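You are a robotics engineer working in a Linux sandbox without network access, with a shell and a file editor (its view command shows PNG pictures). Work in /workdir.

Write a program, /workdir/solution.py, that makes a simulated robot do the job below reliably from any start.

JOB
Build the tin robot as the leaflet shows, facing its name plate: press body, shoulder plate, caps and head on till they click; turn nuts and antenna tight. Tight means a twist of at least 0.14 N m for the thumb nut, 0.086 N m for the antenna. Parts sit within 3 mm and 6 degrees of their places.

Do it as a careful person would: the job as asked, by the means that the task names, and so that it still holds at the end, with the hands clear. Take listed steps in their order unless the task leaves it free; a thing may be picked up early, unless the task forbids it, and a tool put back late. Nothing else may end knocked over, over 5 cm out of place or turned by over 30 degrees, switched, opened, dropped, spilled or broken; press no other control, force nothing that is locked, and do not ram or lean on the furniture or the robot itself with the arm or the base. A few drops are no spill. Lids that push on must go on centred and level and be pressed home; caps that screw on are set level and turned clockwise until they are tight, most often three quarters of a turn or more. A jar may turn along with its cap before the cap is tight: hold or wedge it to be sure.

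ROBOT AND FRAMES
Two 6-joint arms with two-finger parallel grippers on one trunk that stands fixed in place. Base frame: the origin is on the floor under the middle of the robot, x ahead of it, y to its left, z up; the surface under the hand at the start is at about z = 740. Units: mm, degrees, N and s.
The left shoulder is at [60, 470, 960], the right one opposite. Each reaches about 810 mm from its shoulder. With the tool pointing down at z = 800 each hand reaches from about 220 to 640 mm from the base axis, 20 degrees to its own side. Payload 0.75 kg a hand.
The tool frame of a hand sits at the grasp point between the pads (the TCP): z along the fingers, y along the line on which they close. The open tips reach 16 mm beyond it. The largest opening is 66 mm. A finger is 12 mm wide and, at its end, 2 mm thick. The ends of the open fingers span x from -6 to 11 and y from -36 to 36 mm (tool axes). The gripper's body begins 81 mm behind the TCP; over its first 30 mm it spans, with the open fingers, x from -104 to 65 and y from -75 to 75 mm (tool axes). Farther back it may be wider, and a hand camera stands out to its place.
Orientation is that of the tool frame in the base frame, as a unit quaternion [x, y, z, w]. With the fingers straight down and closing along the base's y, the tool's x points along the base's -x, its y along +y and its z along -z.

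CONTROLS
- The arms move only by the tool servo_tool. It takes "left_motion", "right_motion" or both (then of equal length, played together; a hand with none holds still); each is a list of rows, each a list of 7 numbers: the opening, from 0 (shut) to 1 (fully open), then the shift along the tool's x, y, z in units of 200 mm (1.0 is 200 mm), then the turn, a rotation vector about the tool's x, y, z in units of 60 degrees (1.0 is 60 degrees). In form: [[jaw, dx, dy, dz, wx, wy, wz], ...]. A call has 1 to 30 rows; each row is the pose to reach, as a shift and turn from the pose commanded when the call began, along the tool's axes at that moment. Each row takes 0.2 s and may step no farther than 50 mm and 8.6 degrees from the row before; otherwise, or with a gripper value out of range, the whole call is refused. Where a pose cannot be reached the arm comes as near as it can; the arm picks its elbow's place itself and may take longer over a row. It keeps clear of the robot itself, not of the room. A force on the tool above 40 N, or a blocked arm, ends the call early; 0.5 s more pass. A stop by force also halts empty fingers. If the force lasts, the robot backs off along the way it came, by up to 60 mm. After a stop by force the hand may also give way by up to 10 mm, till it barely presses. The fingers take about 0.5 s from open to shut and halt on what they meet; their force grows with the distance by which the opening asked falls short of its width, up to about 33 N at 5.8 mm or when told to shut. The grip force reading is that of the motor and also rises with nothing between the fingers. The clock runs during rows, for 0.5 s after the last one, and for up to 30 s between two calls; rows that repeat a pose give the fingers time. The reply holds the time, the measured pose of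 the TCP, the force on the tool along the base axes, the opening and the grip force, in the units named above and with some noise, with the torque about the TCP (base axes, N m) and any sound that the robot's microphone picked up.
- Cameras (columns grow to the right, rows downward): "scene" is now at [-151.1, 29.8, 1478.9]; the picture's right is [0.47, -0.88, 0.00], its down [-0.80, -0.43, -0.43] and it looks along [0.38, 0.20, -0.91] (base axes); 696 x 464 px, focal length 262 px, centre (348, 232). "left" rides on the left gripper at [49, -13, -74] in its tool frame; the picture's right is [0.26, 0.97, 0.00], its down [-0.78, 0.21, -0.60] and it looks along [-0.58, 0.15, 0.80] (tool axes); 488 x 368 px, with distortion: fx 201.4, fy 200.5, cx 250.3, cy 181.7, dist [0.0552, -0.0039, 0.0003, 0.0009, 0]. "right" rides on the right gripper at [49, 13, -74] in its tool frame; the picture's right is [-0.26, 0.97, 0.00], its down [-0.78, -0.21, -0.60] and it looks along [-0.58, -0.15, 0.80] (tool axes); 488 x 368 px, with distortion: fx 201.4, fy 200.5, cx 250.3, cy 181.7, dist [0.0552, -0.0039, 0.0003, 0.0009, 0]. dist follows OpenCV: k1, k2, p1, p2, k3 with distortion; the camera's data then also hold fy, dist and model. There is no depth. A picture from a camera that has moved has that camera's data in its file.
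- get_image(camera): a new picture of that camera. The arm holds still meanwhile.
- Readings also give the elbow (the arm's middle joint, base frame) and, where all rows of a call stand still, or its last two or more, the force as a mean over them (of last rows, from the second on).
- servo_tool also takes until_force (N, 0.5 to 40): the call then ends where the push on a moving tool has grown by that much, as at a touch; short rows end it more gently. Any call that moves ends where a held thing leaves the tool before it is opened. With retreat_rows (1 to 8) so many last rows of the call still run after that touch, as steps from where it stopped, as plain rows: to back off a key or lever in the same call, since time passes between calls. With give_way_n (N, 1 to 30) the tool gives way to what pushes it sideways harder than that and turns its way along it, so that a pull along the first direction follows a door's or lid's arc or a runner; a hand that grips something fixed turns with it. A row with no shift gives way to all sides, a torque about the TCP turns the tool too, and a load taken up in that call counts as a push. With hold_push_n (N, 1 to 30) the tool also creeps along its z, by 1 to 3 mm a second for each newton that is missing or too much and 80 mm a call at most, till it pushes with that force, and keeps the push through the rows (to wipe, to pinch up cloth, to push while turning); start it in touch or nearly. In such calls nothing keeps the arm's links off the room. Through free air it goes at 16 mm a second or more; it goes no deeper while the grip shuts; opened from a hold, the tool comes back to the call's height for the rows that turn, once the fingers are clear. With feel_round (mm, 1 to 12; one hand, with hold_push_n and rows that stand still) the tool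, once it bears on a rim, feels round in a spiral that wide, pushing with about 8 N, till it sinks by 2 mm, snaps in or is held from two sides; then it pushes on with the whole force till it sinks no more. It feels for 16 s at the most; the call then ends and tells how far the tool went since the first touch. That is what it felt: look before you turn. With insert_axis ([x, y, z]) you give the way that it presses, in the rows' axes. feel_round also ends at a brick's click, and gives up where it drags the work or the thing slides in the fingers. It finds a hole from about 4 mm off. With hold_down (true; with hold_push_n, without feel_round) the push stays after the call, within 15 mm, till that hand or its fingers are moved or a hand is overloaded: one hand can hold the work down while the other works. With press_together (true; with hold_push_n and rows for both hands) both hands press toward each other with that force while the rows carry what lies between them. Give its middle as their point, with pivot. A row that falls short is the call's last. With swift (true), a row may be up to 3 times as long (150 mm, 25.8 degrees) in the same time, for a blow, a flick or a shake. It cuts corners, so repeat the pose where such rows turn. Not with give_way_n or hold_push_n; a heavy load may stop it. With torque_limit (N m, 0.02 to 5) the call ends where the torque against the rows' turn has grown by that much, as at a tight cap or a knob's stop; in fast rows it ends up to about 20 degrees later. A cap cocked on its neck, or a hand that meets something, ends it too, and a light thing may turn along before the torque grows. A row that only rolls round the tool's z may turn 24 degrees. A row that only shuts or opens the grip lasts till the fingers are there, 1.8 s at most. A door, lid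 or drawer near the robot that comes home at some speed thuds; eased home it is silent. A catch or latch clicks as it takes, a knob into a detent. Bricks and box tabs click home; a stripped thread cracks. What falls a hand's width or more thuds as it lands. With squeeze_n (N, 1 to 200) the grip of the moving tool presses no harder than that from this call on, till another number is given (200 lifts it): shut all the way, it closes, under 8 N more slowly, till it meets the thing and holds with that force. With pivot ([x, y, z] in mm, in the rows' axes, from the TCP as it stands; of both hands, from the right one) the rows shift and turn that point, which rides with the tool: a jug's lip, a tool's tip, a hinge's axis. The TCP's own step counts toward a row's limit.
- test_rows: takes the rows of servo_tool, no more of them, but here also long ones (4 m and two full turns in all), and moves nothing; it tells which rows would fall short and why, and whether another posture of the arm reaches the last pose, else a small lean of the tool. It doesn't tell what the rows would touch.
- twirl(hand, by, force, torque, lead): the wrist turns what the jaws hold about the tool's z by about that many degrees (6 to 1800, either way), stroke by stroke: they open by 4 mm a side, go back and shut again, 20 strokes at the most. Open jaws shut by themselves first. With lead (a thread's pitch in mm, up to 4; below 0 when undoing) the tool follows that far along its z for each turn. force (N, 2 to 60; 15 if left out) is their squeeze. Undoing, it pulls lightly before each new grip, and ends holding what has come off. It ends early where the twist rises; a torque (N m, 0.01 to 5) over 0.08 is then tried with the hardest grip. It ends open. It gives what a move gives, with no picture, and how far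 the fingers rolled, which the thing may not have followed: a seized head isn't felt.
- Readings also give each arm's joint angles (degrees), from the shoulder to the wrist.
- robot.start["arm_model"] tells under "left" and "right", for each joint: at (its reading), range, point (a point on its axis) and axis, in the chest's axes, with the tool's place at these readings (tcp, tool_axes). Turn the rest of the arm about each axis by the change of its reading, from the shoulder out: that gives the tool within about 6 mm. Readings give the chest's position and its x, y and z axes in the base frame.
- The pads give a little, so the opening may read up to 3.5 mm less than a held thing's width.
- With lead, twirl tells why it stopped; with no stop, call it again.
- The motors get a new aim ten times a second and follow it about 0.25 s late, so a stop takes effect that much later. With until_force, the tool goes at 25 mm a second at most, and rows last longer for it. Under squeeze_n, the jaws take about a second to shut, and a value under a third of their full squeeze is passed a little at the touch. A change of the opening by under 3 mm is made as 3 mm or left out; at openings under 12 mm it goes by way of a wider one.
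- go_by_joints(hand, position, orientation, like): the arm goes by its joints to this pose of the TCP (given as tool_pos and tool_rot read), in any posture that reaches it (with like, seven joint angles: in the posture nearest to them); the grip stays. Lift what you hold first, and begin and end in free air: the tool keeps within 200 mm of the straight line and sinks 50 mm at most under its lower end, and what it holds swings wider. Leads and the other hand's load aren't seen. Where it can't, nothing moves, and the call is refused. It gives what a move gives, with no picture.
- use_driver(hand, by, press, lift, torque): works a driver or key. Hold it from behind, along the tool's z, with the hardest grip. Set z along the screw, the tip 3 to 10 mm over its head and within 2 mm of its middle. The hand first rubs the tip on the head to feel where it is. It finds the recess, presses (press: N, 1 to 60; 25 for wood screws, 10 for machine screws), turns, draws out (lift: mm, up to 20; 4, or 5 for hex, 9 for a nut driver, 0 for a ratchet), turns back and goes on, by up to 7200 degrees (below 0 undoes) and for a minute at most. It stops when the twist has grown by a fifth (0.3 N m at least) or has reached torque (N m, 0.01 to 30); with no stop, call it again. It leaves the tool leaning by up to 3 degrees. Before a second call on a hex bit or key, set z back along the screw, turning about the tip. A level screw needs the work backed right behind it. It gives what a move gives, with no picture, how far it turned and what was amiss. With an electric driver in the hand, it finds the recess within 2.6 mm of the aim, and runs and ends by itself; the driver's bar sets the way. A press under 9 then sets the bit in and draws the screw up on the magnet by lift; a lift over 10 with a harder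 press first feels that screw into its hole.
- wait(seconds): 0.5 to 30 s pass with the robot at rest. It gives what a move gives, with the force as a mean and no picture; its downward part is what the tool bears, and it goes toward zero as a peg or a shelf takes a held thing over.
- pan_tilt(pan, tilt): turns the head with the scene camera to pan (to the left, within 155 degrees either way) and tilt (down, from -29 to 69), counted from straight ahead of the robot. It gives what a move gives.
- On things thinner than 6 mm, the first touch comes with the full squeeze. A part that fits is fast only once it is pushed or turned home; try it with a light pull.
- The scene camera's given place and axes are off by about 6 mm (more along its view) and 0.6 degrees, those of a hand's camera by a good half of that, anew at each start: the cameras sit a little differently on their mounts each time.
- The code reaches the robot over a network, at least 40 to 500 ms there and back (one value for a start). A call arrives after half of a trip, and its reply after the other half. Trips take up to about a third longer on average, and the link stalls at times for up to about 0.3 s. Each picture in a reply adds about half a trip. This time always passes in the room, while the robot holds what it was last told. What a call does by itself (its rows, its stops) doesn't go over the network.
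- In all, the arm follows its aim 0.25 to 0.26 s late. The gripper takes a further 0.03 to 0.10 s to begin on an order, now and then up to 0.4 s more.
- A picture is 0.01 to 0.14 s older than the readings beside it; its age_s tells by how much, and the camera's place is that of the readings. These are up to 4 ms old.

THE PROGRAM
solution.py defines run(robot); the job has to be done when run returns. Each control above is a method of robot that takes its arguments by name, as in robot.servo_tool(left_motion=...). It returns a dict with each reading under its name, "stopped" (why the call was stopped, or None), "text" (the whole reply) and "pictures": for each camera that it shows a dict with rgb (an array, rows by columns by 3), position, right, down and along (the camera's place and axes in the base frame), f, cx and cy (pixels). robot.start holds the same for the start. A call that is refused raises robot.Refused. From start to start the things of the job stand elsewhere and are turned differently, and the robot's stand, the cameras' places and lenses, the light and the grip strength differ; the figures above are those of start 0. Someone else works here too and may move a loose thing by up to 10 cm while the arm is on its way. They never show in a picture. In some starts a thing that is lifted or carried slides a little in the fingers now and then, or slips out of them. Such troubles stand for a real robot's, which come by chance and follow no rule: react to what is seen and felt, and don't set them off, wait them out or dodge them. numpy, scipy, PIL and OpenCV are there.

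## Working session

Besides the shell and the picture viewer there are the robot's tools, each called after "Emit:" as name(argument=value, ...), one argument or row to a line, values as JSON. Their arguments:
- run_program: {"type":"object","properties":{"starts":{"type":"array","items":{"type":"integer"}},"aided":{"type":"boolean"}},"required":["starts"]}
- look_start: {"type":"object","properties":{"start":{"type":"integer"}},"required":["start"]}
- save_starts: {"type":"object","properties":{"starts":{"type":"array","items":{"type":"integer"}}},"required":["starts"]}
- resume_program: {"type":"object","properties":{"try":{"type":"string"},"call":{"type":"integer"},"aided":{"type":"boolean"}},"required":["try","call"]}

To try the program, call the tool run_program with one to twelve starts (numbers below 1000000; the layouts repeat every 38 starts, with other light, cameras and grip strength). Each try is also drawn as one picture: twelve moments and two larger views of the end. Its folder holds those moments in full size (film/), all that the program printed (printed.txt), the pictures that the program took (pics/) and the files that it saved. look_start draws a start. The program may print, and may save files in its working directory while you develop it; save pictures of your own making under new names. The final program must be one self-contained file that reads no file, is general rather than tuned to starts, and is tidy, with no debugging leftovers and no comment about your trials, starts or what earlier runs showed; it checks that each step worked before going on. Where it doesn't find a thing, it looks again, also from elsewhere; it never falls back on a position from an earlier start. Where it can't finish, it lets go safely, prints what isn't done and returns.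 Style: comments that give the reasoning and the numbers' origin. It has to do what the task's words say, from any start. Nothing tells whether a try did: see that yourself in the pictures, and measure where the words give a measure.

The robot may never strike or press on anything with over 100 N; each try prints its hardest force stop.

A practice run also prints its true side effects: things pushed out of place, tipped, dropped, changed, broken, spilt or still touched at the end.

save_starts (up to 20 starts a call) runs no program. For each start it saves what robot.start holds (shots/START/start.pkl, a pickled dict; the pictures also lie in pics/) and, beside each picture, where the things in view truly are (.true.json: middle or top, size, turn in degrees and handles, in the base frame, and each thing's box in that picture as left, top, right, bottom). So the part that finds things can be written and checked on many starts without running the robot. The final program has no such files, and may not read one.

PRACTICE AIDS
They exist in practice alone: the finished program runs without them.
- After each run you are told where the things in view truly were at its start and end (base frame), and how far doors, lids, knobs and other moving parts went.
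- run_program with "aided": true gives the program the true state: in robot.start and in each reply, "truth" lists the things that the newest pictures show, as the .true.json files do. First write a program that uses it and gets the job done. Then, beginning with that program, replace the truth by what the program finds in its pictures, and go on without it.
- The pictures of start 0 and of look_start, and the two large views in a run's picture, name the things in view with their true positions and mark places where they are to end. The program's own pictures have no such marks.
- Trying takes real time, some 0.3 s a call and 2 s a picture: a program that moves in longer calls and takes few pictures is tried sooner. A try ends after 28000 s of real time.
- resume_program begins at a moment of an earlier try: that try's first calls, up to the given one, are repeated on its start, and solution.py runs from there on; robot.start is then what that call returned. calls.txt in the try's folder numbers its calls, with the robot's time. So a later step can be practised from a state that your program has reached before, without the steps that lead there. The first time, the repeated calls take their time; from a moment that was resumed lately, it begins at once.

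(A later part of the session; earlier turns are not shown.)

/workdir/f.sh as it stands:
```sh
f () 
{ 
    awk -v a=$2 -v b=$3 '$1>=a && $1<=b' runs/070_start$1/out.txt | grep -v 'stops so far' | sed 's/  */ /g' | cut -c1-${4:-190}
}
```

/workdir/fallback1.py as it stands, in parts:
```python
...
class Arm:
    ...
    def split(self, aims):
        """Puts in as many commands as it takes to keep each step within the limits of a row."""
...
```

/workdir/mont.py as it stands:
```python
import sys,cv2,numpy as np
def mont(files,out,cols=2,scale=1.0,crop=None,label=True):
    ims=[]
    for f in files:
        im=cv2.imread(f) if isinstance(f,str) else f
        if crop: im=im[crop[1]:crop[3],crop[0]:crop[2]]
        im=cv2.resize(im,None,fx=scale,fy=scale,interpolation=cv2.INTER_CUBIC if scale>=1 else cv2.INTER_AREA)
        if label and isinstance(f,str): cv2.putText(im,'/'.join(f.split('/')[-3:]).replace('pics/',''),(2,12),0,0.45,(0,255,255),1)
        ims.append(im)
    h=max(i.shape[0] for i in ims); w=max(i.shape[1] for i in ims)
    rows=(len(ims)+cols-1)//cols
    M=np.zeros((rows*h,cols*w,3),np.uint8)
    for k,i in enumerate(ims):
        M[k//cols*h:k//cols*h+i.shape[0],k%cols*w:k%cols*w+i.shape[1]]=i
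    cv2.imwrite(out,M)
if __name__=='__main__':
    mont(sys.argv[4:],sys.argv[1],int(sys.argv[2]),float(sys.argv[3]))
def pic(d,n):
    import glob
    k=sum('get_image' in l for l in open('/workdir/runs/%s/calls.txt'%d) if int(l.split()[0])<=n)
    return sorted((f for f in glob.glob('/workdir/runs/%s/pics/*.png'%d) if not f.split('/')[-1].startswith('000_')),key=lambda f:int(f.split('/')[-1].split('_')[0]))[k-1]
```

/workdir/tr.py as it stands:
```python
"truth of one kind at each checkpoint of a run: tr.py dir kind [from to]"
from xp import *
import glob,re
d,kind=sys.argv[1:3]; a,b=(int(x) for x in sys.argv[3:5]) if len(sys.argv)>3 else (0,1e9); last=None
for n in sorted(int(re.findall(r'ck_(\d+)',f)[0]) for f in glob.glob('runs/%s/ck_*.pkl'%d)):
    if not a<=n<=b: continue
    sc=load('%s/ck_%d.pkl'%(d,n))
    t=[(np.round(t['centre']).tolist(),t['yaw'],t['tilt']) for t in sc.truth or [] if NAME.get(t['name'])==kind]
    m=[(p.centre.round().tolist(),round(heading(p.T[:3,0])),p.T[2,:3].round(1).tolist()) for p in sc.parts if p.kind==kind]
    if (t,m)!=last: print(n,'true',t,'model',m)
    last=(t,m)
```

View /workdir/v/a.png

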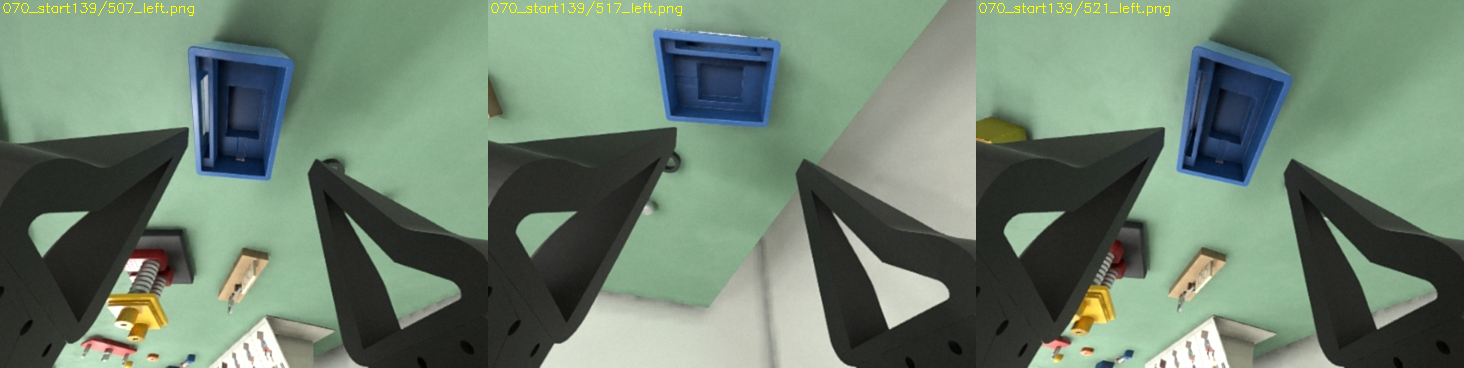

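```bash
cd /workdir; . ./f.sh; f 145 484 575 200 | grep -e 'blob.*body' -e 'found' -e 'move' -e TROUBLE -e hunch -e shove -e lead; python tr.py 070_start145 body 470 600; echo; f 5025 960 1100 200 | grep -e 'blob.*head' -e found -e 'move' -e TROUBLE -e hunch; python tr.py 070_start5025 head 960 1100; echo; f 151 815 870 200 | grep -e 'blob.*crown' -e found -e 'move' -e TROUBLE -e hunch;  python tr.py 070_start151 crown 800 900
```

```text
486 CHECKPOINT TROUBLE the left arm was stopped: stopped in row 1 (left hand): the held thing left the tool; the commanded pose is now the measured one real 1318
495 lead [310.38 8.94 752. ] 1 0 ['body']
497 blob 8941 [299. 2.] body z+ 79 g9300 q0.84 l0 | body z- -100 g9322 q0.84 l0 | body z+ -100 g9399 q0.85 l-63
499 blob 7547 [334. 14.] body z+ 80 g10293 q0.86 l0 | body z- -99 g10288 q0.86 l0 | body y+ 64 g8742 q0.94 l-471
501 blob 7135 [272. 12.] body z+ -103 g6403 q0.84 l117 | body z- 76 g6254 q0.82 l-117 | body z- -102 g6394 q0.83 l-170
501 blob 5406 [283. 1.] body x- -102 g7402 q0.85 l46 | body z+ -99 g7520 q0.83 l-46 | body x+ -102 g7378 q0.84 l-93
503 blob 8768 [317. -23.] body z- -100 g8301 q0.85 l56 | body z+ 79 g8201 q0.84 l-56 | body z+ -100 g8054 q0.80 l-244
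503 found body [294. 8.38 776.01] [ 0. -0. -1.] -100.43
503 lead [294. 8.38 776.01] 0 1 []
505 move body left [ 0. 0. 62.] 180 130 0 [294.29 7.93 776.02] [341. 15. 780.2]
505 CHECKPOINT TROUBLE no free way was found for the left arm real 1374
510 move body left [ 0. 0. 62.] 180 130 0 [294.29 7.93 776.02] [341. 15. 780.2]
510 CHECKPOINT TROUBLE no free way was found for the left arm real 1388
515 move body left [ 0. 0. 62.] 180 130 0 [294.29 7.93 776.02] [341. 15. 780.2]
516 CHECKPOINT TROUBLE no free way was found for the left arm real 1401
521 shove left [294.29 7.92 776.02] [ 0. 30. 0.] [[ 0. 294.29]
523 CHECKPOINT TROUBLE no hand can get at the body real 1416
531 lead [306.95 107.58 752. ] 1 0 ['body']
533 blob 8220 [298. 96.] body z+ 89 g8822 q0.86 l0 | body z- -90 g8835 q0.86 l0 | body z- 89 g8884 q0.86 l-30
535 blob 6188 [322. 103.] body z+ 89 g10667 q0.86 l460 | body z- -91 g9896 q0.84 l-460 | body y+ 90 g8859 q0.94 l-581
535 found body [292.23 102.75 775.99] [ 0. -0. 1.] 89.60
535 lead [292.23 102.75 775.99] 0 1 []
537 move body left [ 0. 0. 62.] 180 0 0 [292.26 102.85 776. ] False
564 move motor left [ 0. 0. 30.] 180 0 0 [390.29 355.03 757.11] False
485 true [([305.0, 13.0, 782.0], -115.0, 1)] model [([307.0, 14.0, 793.0], -116, [-0.1, -0.0, 1.0])]
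486 true [([294.0, 9.0, 776.0], -100.0, 0)] model [([309.0, 18.0, 805.0], -115, [-0.1, -0.0, 1.0])]
497 true [([294.0, 9.0, 776.0], -100.0, 0)] model []
505 true [([294.0, 9.0, 776.0], -100.0, 0)] model [([294.0, 8.0, 776.0], -100, [0.0, -0.0, -1.0])]
523 true [([291.0, 104.0, 776.0], -90.0, 0)] model []
537 true [([291.0, 104.0, 776.0], -90.0, 0)] model [([292.0, 103.0, 776.0], 90, [0.0, -0.0, 1.0])]
543 true [([291.0, 104.0, 806.0], -90.0, 0)] model [([292.0, 102.0, 806.0], 90, [0.0, -0.0, 1.0])]
563 true [([417.0, 193.0, 859.0], 122.0, 0)] model [([418.0, 191.0, 859.0], -58, [-0.0, 0.0, 1.0])]

973 CHECKPOINT TROUBLE the head does not click real 2699
982 CHECKPOINT TROUBLE the head does not click real 2716
998 CHECKPOINT TROUBLE the head does not take hold real 2759
1013 blob 3068 [457. 314.] head z+ 160 g3435 q0.94 l0 | head z+ -19 g3435 q0.94 l0 | head y+ -19 g3084 q0.84 l-235
1015 blob 3107 [458. 316.] head z+ 160 g3365 q0.88 l25 | head z+ -19 g3487 q0.91 l-25 | head y+ 162 g3148 q0.86 l-105
1015 found head [455.55 314.14 767.4 ] [-0. -0. 1.] 160.41
1017 move head left [ 0. 0. 28.] 180 0 0 [455.68 314.08 767.4 ] False
1044 move crown right [0. 0. 6.] 105 0 0 [ 513.23 -330.66 745.02] [305. 15. 740.]
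1057 move crown left [0. 0. 6.] 345 0 0 [302.11 14.92 745. ] False
1082 move antenna right [0. 0. 8.5] 180 50 0 [518.09 -71.06 747.31] [323.43 28.02 741.21]
1095 move antenna left [0. 0. 8.5] 150 0 0 [323.43 29.2 762.82] False
973 true [] model [([368.0, 244.0, 943.0], -54, [-0.0, 0.0, 1.0])]
982 true [] model [([369.0, 244.0, 944.0], -54, [-0.0, 0.0, 1.0])]
998 true [] model []
1017 true [] model [([456.0, 314.0, 767.0], 160, [-0.0, -0.0, 1.0])]
1023 true [] model [([457.0, 312.0, 799.0], 161, [-0.0, -0.0, 1.0])]
1043 true [] model [([368.0, 244.0, 940.0], -54, [0.0, -0.0, 1.0])]
1066 true [([369.0, 240.0, 939.0], 126.0, 0)] model [([368.0, 244.0, 940.0], -54, [0.0, -0.0, 1.0])]
1081 true [] model [([368.0, 244.0, 939.0], -54, [0.0, -0.0, 1.0])]

822 CHECKPOINT TROUBLE the right arm was stopped: stopped in row 1 (right hand): the held thing left the tool; the commanded pose is now the measured one real 2248
834 blob 1050 [337. 34.] crown z- 0 g1017 q0.94 l0 | crown z+ -1 g1006 q0.94 l0 | crown y+ 87 g629 q0.92 l-255
836 blob 938 [330. 31.] crown z- 0 g826 q0.82 l0 | crown z+ 0 g823 q0.84 l0 | crown y+ -79 g817 q0.77 l-38
838 blob 949 [343. 41.] crown z- 0 g641 q0.60 l0 | crown z+ 0 g636 q0.61 l0 | crown y+ -18 g649 q0.58 l-42
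840 blob 931 [334. 40.] crown z+ 0 g772 q0.78 l0 | crown z- 0 g770 q0.76 l0 | crown y+ -140 g764 q0.72 l-41
842 blob 1141 [338. 30.] crown z- 0 g1105 q0.93 l0 | crown z+ 1 g1089 q0.94 l0 | crown y+ -16 g816 q0.90 l-201
845 blob 992 [342. 32.] crown z- 0 g893 q0.85 l0 | crown z+ 0 g889 q0.86 l0 | crown y+ 102 g706 q0.84 l-144
845 hunch crown [338.86 33.05 750. ]
849 move crown right [0. 0. 3.5] 180 130 0 [336.13 32.05 745. ] [324.33 27.5 755.61]
861 move crown left [0. 0. 3.5] 180 50 0 [321.85 31.68 755.61] [320.75 30.43 742.71]
810 true [([622.0, -55.0, 745.0], -161.0, 0)] model [([624.0, -41.0, 745.0], 0, [0.0, 0.0, 1.0])]
822 true [([338.0, 21.0, 745.0], -30.0, 0)] model [([337.0, 30.0, 760.0], 119, [0.2, 0.1, 1.0])]
834 true [([338.0, 21.0, 745.0], -30.0, 0)] model []
849 true [([338.0, 21.0, 745.0], -30.0, 0)] model [([339.0, 33.0, 745.0], -1, [0.0, 0.0, -1.0])]
882 true [([320.0, 16.0, 778.0], -24.0, 180)] model [([320.0, 26.0, 779.0], -60, [0.1, -0.0, 1.0])]
```

```bash
cd /workdir; python - <<'E'
from mont import *
d='070_start145'
mont([pic(d,n) for n in (497,499,501,503,533,535)]+[pic('070_start5025',n) for n in (1013,1015,1017)],'v/a.png',3,1.0)
E
```

```text
(no output)
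```

View /workdir/v/a.png

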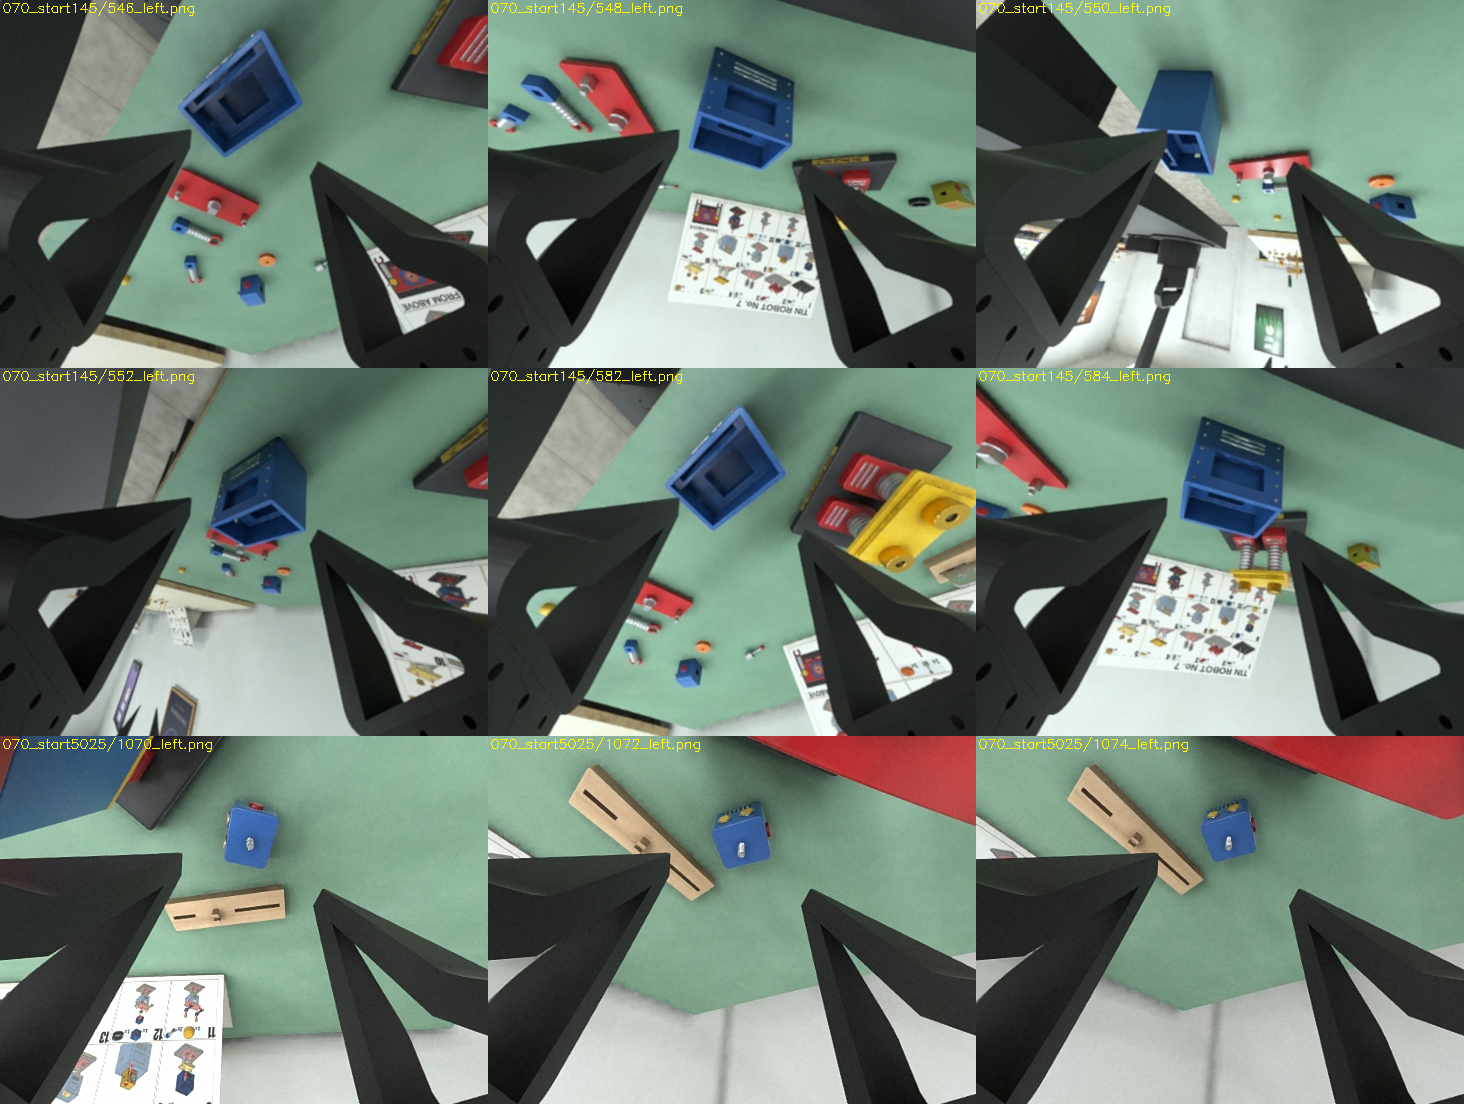

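```bash
cd /workdir; for s in 151 147 146; do grep -h 'held crown' runs/070_start$s/out.txt; done; python - <<'E'
from mont import *
import re
ims=[]
for s in (151,147,146):
    d='070_start%d'%s; n=int([l for l in open('runs/%s/out.txt'%d) if 'held crown' in l][0].split()[0])
    ims.append(cv2.imread(pic(d,n))[90:210,190:330])
for n in (836,840,845): 
    im=cv2.imread(pic('070_start151',n)); ims.append(im[40:160,180:320])
mont(ims,'v/a.png',3,3.2)
E
cat src/c_vision.py | sed -n 1,140p
```

```text
882 CHECKPOINT held crown real 2372
797 CHECKPOINT held crown real 2257
795 CHECKPOINT held crown real 2127


# ---------------------------------------------------------------------------
# Pictures and colours.
# ---------------------------------------------------------------------------

def ramp(x, zero, one):
    return np.clip((x - zero) / (one - zero), 0, 1)


class Picture:
    """One camera picture. Colours are judged against the green table, which takes out the camera's cast."""

    def __init__(self, data, table_tint=None):
        self.rgb = np.asarray(data['rgb'], np.float32)
        self.height, self.width = self.rgb.shape[:2]
        self.f = np.array([data['f'], data.get('fy', data['f'])])
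        self.c = np.array([data['cx'], data['cy']]) - PIXEL_CENTRE
        self.dist = np.array(data.get('dist', np.zeros(5)), float)
        axes = np.c_[data['right'], data['down'], data['along']]
        self.read = pose(data['position'], Rotation.from_matrix(axes).as_matrix())
        logs = np.log(cv2.GaussianBlur(self.rgb, (0, 0), 0.6) + 12)
        tint = np.dstack([logs[..., 0] - logs[..., 1], logs[..., 2] - logs[..., 1], logs.mean(2)])
        some = tint[::4, ::4].reshape(-1, 3)
        green = some[(some[:, 0] + some[:, 1] < -0.2) & (np.abs(some[:, 0] - some[:, 1]) < 0.3) & (some[:, 2] > 4)]
        self.table_tint = np.median(green, axis=0) if len(green) > 300 or table_tint is None else table_tint
        self.tint = tint - self.table_tint
        self.maps = {}

    def project(self, P):
        xy = P[..., :2] / np.maximum(P[..., 2:], 1)
        r2 = np.minimum((xy * xy).sum(-1, keepdims=True), 4)
        k1, k2, p1, p2, k3 = self.dist
        skew = 2 * xy * (xy @ [p2, p1])[..., None] + r2 * [p2, p1]
        return (xy * (1 + r2 * (k1 + r2 * (k2 + r2 * k3))) + skew) * self.f + self.c

    def rays(self, uv):
        uv = np.asarray(uv, float).reshape(-1, 2)
        P = np.c_[(uv - self.c) / self.f, np.ones(len(uv))] * 100
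        for _ in range(5):
            P[:, :2] -= (self.project(P) - uv) / self.f * 85
        return P / np.linalg.norm(P, axis=1, keepdims=True)

    def inside(self, uv, border=3):
        return ((uv >= border) & (uv < [self.width - 1 - border, self.height - 1 - border])).all(-1)

    def likeness(self, colour):
        """How much each pixel looks like the colour, from 0 to 1."""
        if colour not in self.maps:
            self.maps[colour] = colour_likeness(colour, *np.moveaxis(self.tint, 2, 0)).astype(np.float32)
        return self.maps[colour]

    def look_up(self, colours, uv):
        """The likeness at rows of points, each row with its own colour."""
        out = np.zeros(uv.shape[:-1], np.float32)
        for colour in np.unique(colours):
            rows = colours == colour
            out[rows] = sample(self.likeness(colour), uv[rows])
        return out


def sample(image, uv):
    flat = uv.reshape(len(uv), -1, 2).astype(np.float32)
    out = cv2.remap(image, flat, None, cv2.INTER_LINEAR, borderMode=cv2.BORDER_REPLICATE)
    return out.reshape(uv.shape[:-1] + image.shape[2:])


# The usual tints of the colours from TABLE to HOLE, in the measures of colour_likeness; the last is that of no part.
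TINTS = np.array([(0, 0, 0), (1.1, 0.15, -0.35), (-0.24, 0.58, -0.3), (0.35, -0.7, -0.2), (0.74, -0.4, -0.1),
                  (0.18, 0.15, -0.75), (0.18, 0.14, 0), (0.27, 0, 0.25), (0.35, -0.08, 0), (0.2, 0.1, -1.2), (0, 0, 0)])


def colour_likeness(colour, red, blue, light):
    """red and blue are the logarithms of R/G and B/G, light that of the brightness; the table has 0, 0, 0."""
    if colour == RED:
        return ramp(red, 0.3, 0.7) * ramp(blue, -0.3, -0.05)
    if colour == BLUE:
        return ramp(blue - red, 0.15, 0.5) * ramp(blue, 0.1, 0.3)
    if colour == YELLOW:
        return ramp(red - blue, 0.2, 0.6) * ramp(blue, 0.05, -0.2)
    if colour == ORANGE:
        return ramp(red, 0.35, 0.6) * ramp(blue, 0.0, -0.25)
    if colour in (BLACK, FINGER):
        return ramp(light, -0.25, -0.7) * ramp(red + blue, 0.05, 0.2) * ramp(np.abs(red - blue), 0.4, 0.2)
    if colour == HOLE:
        return ramp(light, -0.1, -0.9)
    if colour == STEEL:
        return ramp(red + blue, 0.08, 0.25) * ramp(np.abs(red - blue), 0.3, 0.15) * ramp(light, -1.0, -0.6)
    if colour == CREAM:
        return ramp(red, 0.08, 0.18) * ramp(red, 0.42, 0.32) * ramp(red - blue, 0.08, 0.16) * ramp(light, -0.6, -0.3)
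    if colour == WOOD:
        return ramp(red, 0.2, 0.33) * ramp(red, 0.75, 0.6) * ramp(blue, 0.12, 0.02) * ramp(blue, -0.5, -0.35)
    return ramp(np.hypot(red, blue), 0.2, 0.08) * ramp(light, -1.3, -0.9)


# ---------------------------------------------------------------------------
# Fitting shapes to pictures. Every pose that is not known exactly is a Guess
# in a Belief; a Sighting ties a shape to a picture through a chain of
# poses. The fit moves the guesses till the shapes' edges lie on the picture's.
# ---------------------------------------------------------------------------

class Guess:
    """An uncertain pose. Its errors are small steps in its own frame."""

    def __init__(self, T):
        self.value = T.copy()

    def link(self):
        return self.value, np.eye(6)

    def move(self, step):
        self.value = self.value @ from_step(step)

    def away_from(self, value):
        return to_step(inv(value) @ self.value)


class Back:
    """A link of a chain, gone through backward."""

    def __init__(self, link):
        self.link = link


def follow(chain):
    """The product of a chain of poses, and how it steps (in the chain's first frame) with each guess in it."""
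    T, slopes = np.eye(4), []
    for link in chain:
        backward = isinstance(link, Back)
        link = link.link if backward else link
        if isinstance(link, np.ndarray):
            T = T @ (inv(link) if backward else link)
            continue
        own, slope = link.link()
        if backward:
            slopes.append((link, -adjoint(T) @ slope))
            T = T @ inv(own)
        else:
            T = T @ own
            slopes.append((link, adjoint(T) @ slope))
```

View /workdir/v/a.png

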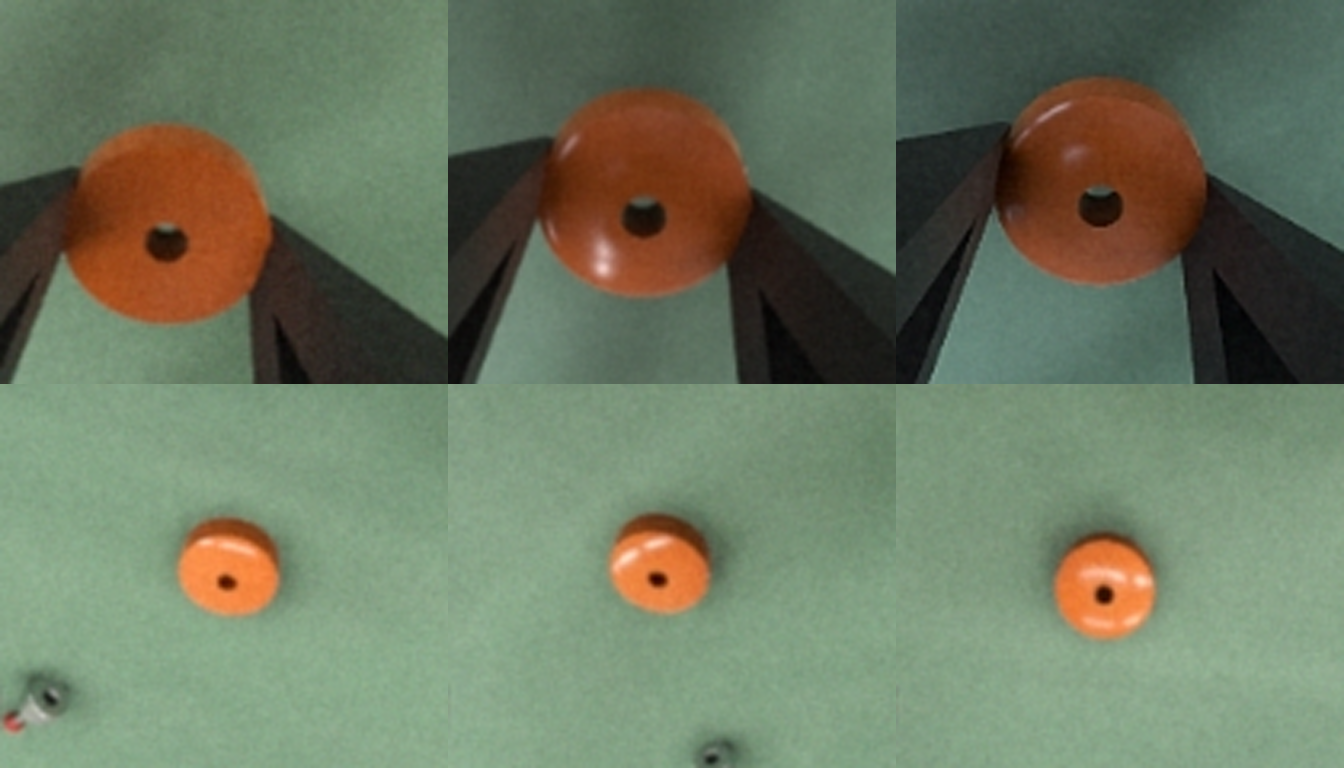

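```bash
cd /workdir; . ./f.sh; f 124 92 130 170 | grep -v CHECKPOINT.view; python tr.py 070_start124 foot 60 215 | cut -c1-260
```

```text
94 jump 8.85 ['stand', 'leg', 'cap']
94 fit r stand 0.56/69 leg 0.65/65 cap 0.82/15 jump 7.2
94 blob 1125 [ 219. -213.] 
94 blob 695 [273. -81.] foot z+ -171 g539 q0.68 l54 | foot z+ 8 g504 q0.63 l-54
94 fit r foot 0.61/62 jump 0.6
94 found foot [271.63 -71.79 748.44] [-0. 0. 1.] -170.46
94 blob 430 [ 547. -172.] crown z+ 1 g391 q0.72 l320 | cap z+ 0 g391 q0.79 l-320 | nut z+ 1 g403 q0.75 l-337
94 blob 671 [ 219. -196.] 
94 lead [271.63 -71.79 748.44] 0 2 ['foot']
96 jump 7.73 ['stand', 'foot', 'ring']
96 fit r stand 0.59/232 foot 0.75/90 ring 0.78/42 jump 5.4
96 blob 2661 [219. -77.] leg z+ -4 g902 q0.87 l99
96 blob 1483 [347. -29.] foot z+ -137 g1274 q0.77 l134 | foot z+ 42 g1216 q0.73 l-134
96 fit r foot 0.71/96 jump 0.5
96 found foot [344.09 -22.32 748.43] [-0. 0. 1.] -137.92
96 lead [344.09 -22.32 748.43] 0 2 []
98 fit r stand 0.65/267 foot 0.74/121 foot 0.70/92 ring 0.71/26 jump 2.4
98 lead [ 574. -161.73 745.02] 0 1 []
101 fit r stand 0.67/77 arm 0.75/83 crown 0.86/32 jump 1.8
101 scene [-15.52 7.62 41.32 0.63 1.24 -0.42] [656.77 22.55]
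101 leaflet [656.32 14.09]
101 site [370. 210.] [370. 210.] [462.67 -42.69] -91.30
101 move foot left [0. 0. 9.] 180 0 0 [344.67 -19.36 748.4 ] [410. 375. 740.]
104 fit l foot 0.34/187 jump 4.9
104 jump 7.16 ['stand', 'shoulder', 'arm', 'foot', 'leg', 'antenna', 'crown', 'cap', 'cap']
104 fit l stand 0.36/262 shoulder 0.18/52 arm 0.24/32 foot 0.12/267 leg 0.00/0 antenna 0.00/0 crown 0.37/24 cap 0.00/0 cap 0.00/0 jump 4.1
104 blob 9907 [257. -84.] foot z+ -170 g11011 q0.88 l1671 | foot z+ 9 g9413 q0.75 l-1671
104 blob 5108 [326. -37.] foot z+ -137 g5381 q0.89 l797 | foot z+ 42 g4775 q0.79 l-797
104 blob 3269 [365. 89.] motor z+ -161 g3456 q0.90 l10 | motor z+ 96 g3490 q0.88 l-10 | motor z+ 173 g3249 q0.87 l-198
104 blob 1764 [416. -90.] 
104 blob 931 [478. 91.] ring z+ 1 g1253 q0.82 l99
104 blob 72 [544. -71.] 
104 blob 459 [397. -59.] 
104 blob 273 [ 544. -173.] crown z+ 0 g240 q0.60 l208 | cap z+ 0 g175 q0.66 l-208 | nut z+ 0 g173 q0.66 l-219
104 fit l crown 0.85/22 jump 0.0
104 found crown [ 560.48 -184.32 745. ] [ 0. -0. 1.] -0.73
104 blob 747 [272. -75.] 
104 blob 966 [ 435. -120.] 
104 CHECKPOINT TROUBLE the foot is not where it was real 336
110 lead [340.66 -25.29 752. ] 2 4 ['foot']
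112 fit r stand 0.71/132 hip 0.20/113 leg 0.00/0 crown 0.08/29 jump 2.6
112 phantom crown [ 560.48 -184.3 745. ]
112 blob 3672 [213. 57.] 
112 blob 2198 [343. -19.] foot z+ -137 g2203 q0.92 l292 | foot z+ 42 g2003 q0.83 l-292
112 fit r foot 0.78/118 jump 0.3
112 found foot [343.81 -18.42 748.46] [-0. -0. 1.] -137.91
112 blob 1872 [372. 142.] hip z+ 126 g2057 q0.96 l99
112 fit r hip 0.80/115 jump 0.1
112 found hip [376.05 151.27 745.5 ] [ 0. -0. 1.] 125.39
112 blob 1811 [274. -50.] leg z+ -2 g853 q0.80 l219 | foot z+ -170 g1330 q0.63 l-219 | foot z+ 9 g1052 q0.50 l-582
112 blob 334 [284. -61.] 
112 blob 240 [217. 5.] 
112 lead [ 564.29 -163.56 752. ] 1 5 ['crown']
114 fit r stand 0.55/140 arm 0.71/60 jump 1.0
114 blob 971 [ 572. -161.] crown z+ -1 g890 q0.94 l604 | cap z+ 1 g424 q0.95 l-604
114 fit r crown 0.85/30 jump 0.2
114 found crown [ 574.81 -160.41 745. ] [0. 0. 1.] -2.79
114 lead [ 574.81 -160.41 745. ] 0 5 []
116 fit r stand 0.69/83 arm 0.75/80 crown 0.86/32 jump 1.5
116 lead [ 441.57 -397.22 757.57] 0 4 []
118 fit r shoulder 0.69/235 leg 0.00/0 antenna 0.68/40 cap 0.45/4 jump 1.0
118 lead [343.47 -18.12 748.46] 0 3 []
120 fit r stand 0.64/276 foot 0.76/125 foot 0.70/94 ring 0.70/30 jump 2.1
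120 lead [376.08 150.44 745.5 ] 0 1 []
123 fit l stand 0.15/202 body 0.84/33 hip 0.18/157 motor 0.75/54 leg 0.75/71 nut 0.85/31 jump 2.5
123 phantom hip [376.1 150.53 745.5 ]
123 blob 3950 [352. 125.] hip z+ 124 g4466 q0.95 l1556 | motor z+ 126 g2354 q0.91 l-1556 | motor z+ -53 g2061 q0.80 l-1908
123 fit l hip 0.81/179 jump 0.4
123 found hip [364.37 127.88 745.51] [-0. 0. 1.] 124.56
123 lead [364.37 127.88 745.51] 0 1 []
125 fit l stand 0.26/170 hip 0.82/157 foot 0.06/122 motor 0.77/60 leg 0.72/66 crown 0.20/31 nut 0.85/29 jump 1.0
125 site [370. 210.] [370. 210.] [462.51 -42.6 ] -91.29
125 move foot left [0. 0. 9.] 180 0 0 [344.26 -18.67 748.43] [410. 375. 740.]
127 fit l foot 0.36/187 jump 5.2
127 jump 7.42 ['stand', 'shoulder', 'arm', 'foot', 'leg', 'antenna', 'crown', 'cap', 'cap']
127 fit l stand 0.33/276 shoulder 0.10/32 arm 0.34/31 foot 0.12/252 leg 0.00/0 antenna 0.00/0 crown 0.27/17 cap 0.00/0 cap 0.00/0 jump 5.1
127 phantom crown [ 574.43 -160.98 745.02]
127 blob 9050 [259. -83.] foot z+ -170 g10310 q0.88 l1661 | foot z+ 9 g8790 q0.75 l-1661
127 blob 4778 [327. -35.] foot z+ -137 g5359 q0.88 l830 | foot z+ 42 g4702 q0.77 l-830
127 blob 4495 [368. 93.] hip z+ 34 g5400 q0.93 l857 | motor z+ 173 g4429 q0.93 l-857 | motor z+ 126 g4259 q0.83 l-1212
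127 blob 1904 [419. -88.] 
127 blob 1132 [480. 94.] ring z+ -1 g1428 q0.80 l99
127 blob 84 [582. -88.] 
127 blob 448 [397. -60.] 
127 blob 278 [ 545. -173.] crown z+ 0 g247 q0.61 l203 | cap z+ 0 g182 q0.69 l-203 | nut z+ 0 g179 q0.68 l-227
127 fit l crown 0.84/22 jump 0.0
127 found crown [ 560.57 -184.69 745. ] [ 0. -0. 1.] -0.96
127 blob 794 [273. -76.] 
127 blob 781 [ 444. -122.] 
127 blob 145 [ 398. -111.] 
127 CHECKPOINT TROUBLE the foot is not where it was real 382
61 true [([268.0, -74.0, 748.0], -170.0, 0), ([341.0, -29.0, 748.0], -137.0, 0)] model [([330.0, -42.0, 748.0], -138, [-0.0, -0.0, 1.0])]
69 true [([268.0, -74.0, 748.0], -170.0, 0), ([341.0, -29.0, 748.0], -137.0, 0)] model [([330.0, -41.0, 748.0], -138, [-0.0, -0.0, 1.0])]
71 true [([268.0, -74.0, 748.0], -170.0, 0), ([341.0, -29.0, 748.0], -137.0, 0)] model [([345.0, -16.0, 748.0], -138, [-0.0, 0.0, 1.0])]
73 true [([268.0, -74.0, 748.0], -170.0, 0), ([341.0, -29.0, 748.0], -137.0, 0)] model [([345.0, -17.0, 748.0], -138, [0.0, 0.0, 1.0])]
82 true [([268.0, -74.0, 748.0], -170.0, 0), ([341.0, -29.0, 748.0], -137.0, 0)] model []
96 true [([268.0, -74.0, 748.0], -170.0, 0), ([341.0, -29.0, 748.0], -137.0, 0)] model [([272.0, -72.0, 748.0], -170, [-0.0, 0.0, 1.0])]
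98 true [([268.0, -74.0, 748.0], -170.0, 0), ([341.0, -29.0, 748.0], -137.0, 0)] model [([271.0, -66.0, 748.0], -171, [-0.0, -0.0, 1.0]), ([344.0, -22.0, 748.0], -138, [-0.0, 0.0, 1.0])]
101 true [([268.0, -74.0, 748.0], -170.0, 0), ([341.0, -29.0, 748.0], -137.0, 0)] model [([271.0, -65.0, 748.0], -171, [-0.0, -0.0, 1.0]), ([344.0, -21.0, 748.0], -138, [-0.0, 0.0, 1.0])]
104 true [([268.0, -74.0, 748.0], -170.0, 0), ([341.0, -29.0, 748.0], -137.0, 0)] model [([272.0, -63.0, 748.0], -171, [-0.0, -0.0, 1.0])]
114 true [([268.0, -74.0, 748.0], -170.0, 0), ([341.0, -29.0, 748.0], -137.0, 0)] model [([272.0, -63.0, 748.0], -171, [-0.0, -0.0, 1.0]), ([344.0, -18.0, 748.0], -138, [-0.0, -0.0, 1.0])]
118 true [([268.0, -74.0, 748.0], -170.0, 0), ([341.0, -29.0, 748.0], -137.0, 0)] model [([272.0, -64.0, 748.0], -171, [-0.0, -0.0, 1.0]), ([343.0, -18.0, 748.0], -138, [-0.0, -0.0, 1.0])]
120 true [([268.0, -74.0, 748.0], -170.0, 0), ([341.0, -29.0, 748.0], -137.0, 0)] model [([272.0, -63.0, 748.0], -171, [-0.0, -0.0, 1.0]), ([343.0, -18.0, 748.0], -138, [-0.0, -0.0, 1.0])]
123 true [([268.0, -74.0, 748.0], -170.0, 0), ([341.0, -29.0, 748.0], -137.0, 0)] model [([271.0, -63.0, 748.0], -170, [-0.0, -0.0, 1.0]), ([344.0, -19.0, 748.0], -138, [-0.0, 0.0, 1.0])]
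127 true [([268.0, -74.0, 748.0], -170.0, 0), ([341.0, -29.0, 748.0], -137.0, 0)] model [([271.0, -63.0, 748.0], -170, [-0.0, -0.0, 1.0])]
139 true [([268.0, -74.0, 748.0], -170.0, 0), ([341.0, -29.0, 748.0], -137.0, 0)] model [([271.0, -63.0, 748.0], -170, [-0.0, -0.0, 1.0]), ([344.0, -18.0, 748.0], -138, [-0.0, -0.0, 1.0])]
148 true [([268.0, -74.0, 748.0], -170.0, 0), ([341.0, -29.0, 748.0], -137.0, 0)] model [([271.0, -63.0, 748.0], -170, [-0.0, -0.0, 1.0]), ([345.0, -19.0, 748.0], -138, [-0.0, 0.0, 1.0])]
150 true [([268.0, -74.0, 748.0], -170.0, 0), ([341.0, -29.0, 748.0], -137.0, 0)] model [([272.0, -63.0, 748.0], -170, [-0.0, -0.0, 1.0]), ([345.0, -19.0, 748.0], -138, [-0.0, 0.0, 1.0])]
152 true [([268.0, -74.0, 748.0], -170.0, 0), ([341.0, -29.0, 748.0], -137.0, 0)] model [([272.0, -63.0, 748.0], -170, [-0.0, -0.0, 1.0])]
162 true [([268.0, -74.0, 748.0], -170.0, 0), ([341.0, -29.0, 748.0], -137.0, 0)] model [([272.0, -63.0, 748.0], -170, [-0.0, -0.0, 1.0]), ([345.0, -18.0, 748.0], -138, [-0.0, -0.0, 1.0])]
165 true [([268.0, -74.0, 748.0], -170.0, 0), ([341.0, -29.0, 748.0], -137.0, 0)] model [([272.0, -62.0, 748.0], -171, [-0.0, -0.0, 1.0]), ([345.0, -18.0, 748.0], -138, [-0.0, 0.0, 1.0])]
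168 true [([268.0, -74.0, 748.0], -170.0, 0), ([341.0, -29.0, 748.0], -137.0, 0)] model [([272.0, -63.0, 748.0], -171, [-0.0, -0.0, 1.0]), ([345.0, -19.0, 748.0], -138, [-0.0, 0.0, 1.0])]
171 true [([268.0, -74.0, 748.0], -170.0, 0), ([355.0, -87.0, 748.0], -125.0, 0)] model [([272.0, -63.0, 748.0], -171, [-0.0, -0.0, 1.0])]
183 true [([268.0, -74.0, 748.0], -170.0, 0), ([355.0, -87.0, 748.0], -125.0, 0)] model [([271.0, -63.0, 748.0], -171, [-0.0, -0.0, 1.0]), ([359.0, -76.0, 748.0], -126, [-0.0, 0.0, 1.0])]
186 true [([268.0, -74.0, 748.0], -170.0, 0), ([355.0, -87.0, 748.0], -125.0, 0)] model [([272.0, -62.0, 748.0], -171, [-0.0, -0.0, 1.0]), ([359.0, -76.0, 748.0], -126, [-0.0, -0.0, 1.0])]
193 true [([268.0, -74.0, 748.0], -170.0, 0), ([355.0, -87.0, 748.0], -125.0, 0)] model [([272.0, -62.0, 748.0], -171, [-0.0, -0.0, 1.0])]
203 true [([268.0, -74.0, 748.0], -170.0, 0), ([355.0, -87.0, 748.0], -125.0, 0)] model [([271.0, -62.0, 748.0], -171, [-0.0, -0.0, 1.0]), ([359.0, -76.0, 748.0], -126, [-0.0, 0.0, 1.0])]
209 true [([268.0, -74.0, 748.0], -170.0, 0), ([355.0, -87.0, 748.0], -125.0, 0)] model [([271.0, -62.0, 748.0], -171, [-0.0, -0.0, 1.0]), ([359.0, -76.0, 748.0], -125, [-0.0, -0.0, 1.0])]
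211 true [([268.0, -74.0, 748.0], -170.0, 0), ([355.0, -87.0, 748.0], -125.0, 0)] model [([272.0, -62.0, 748.0], -171, [-0.0, -0.0, 1.0])]
```

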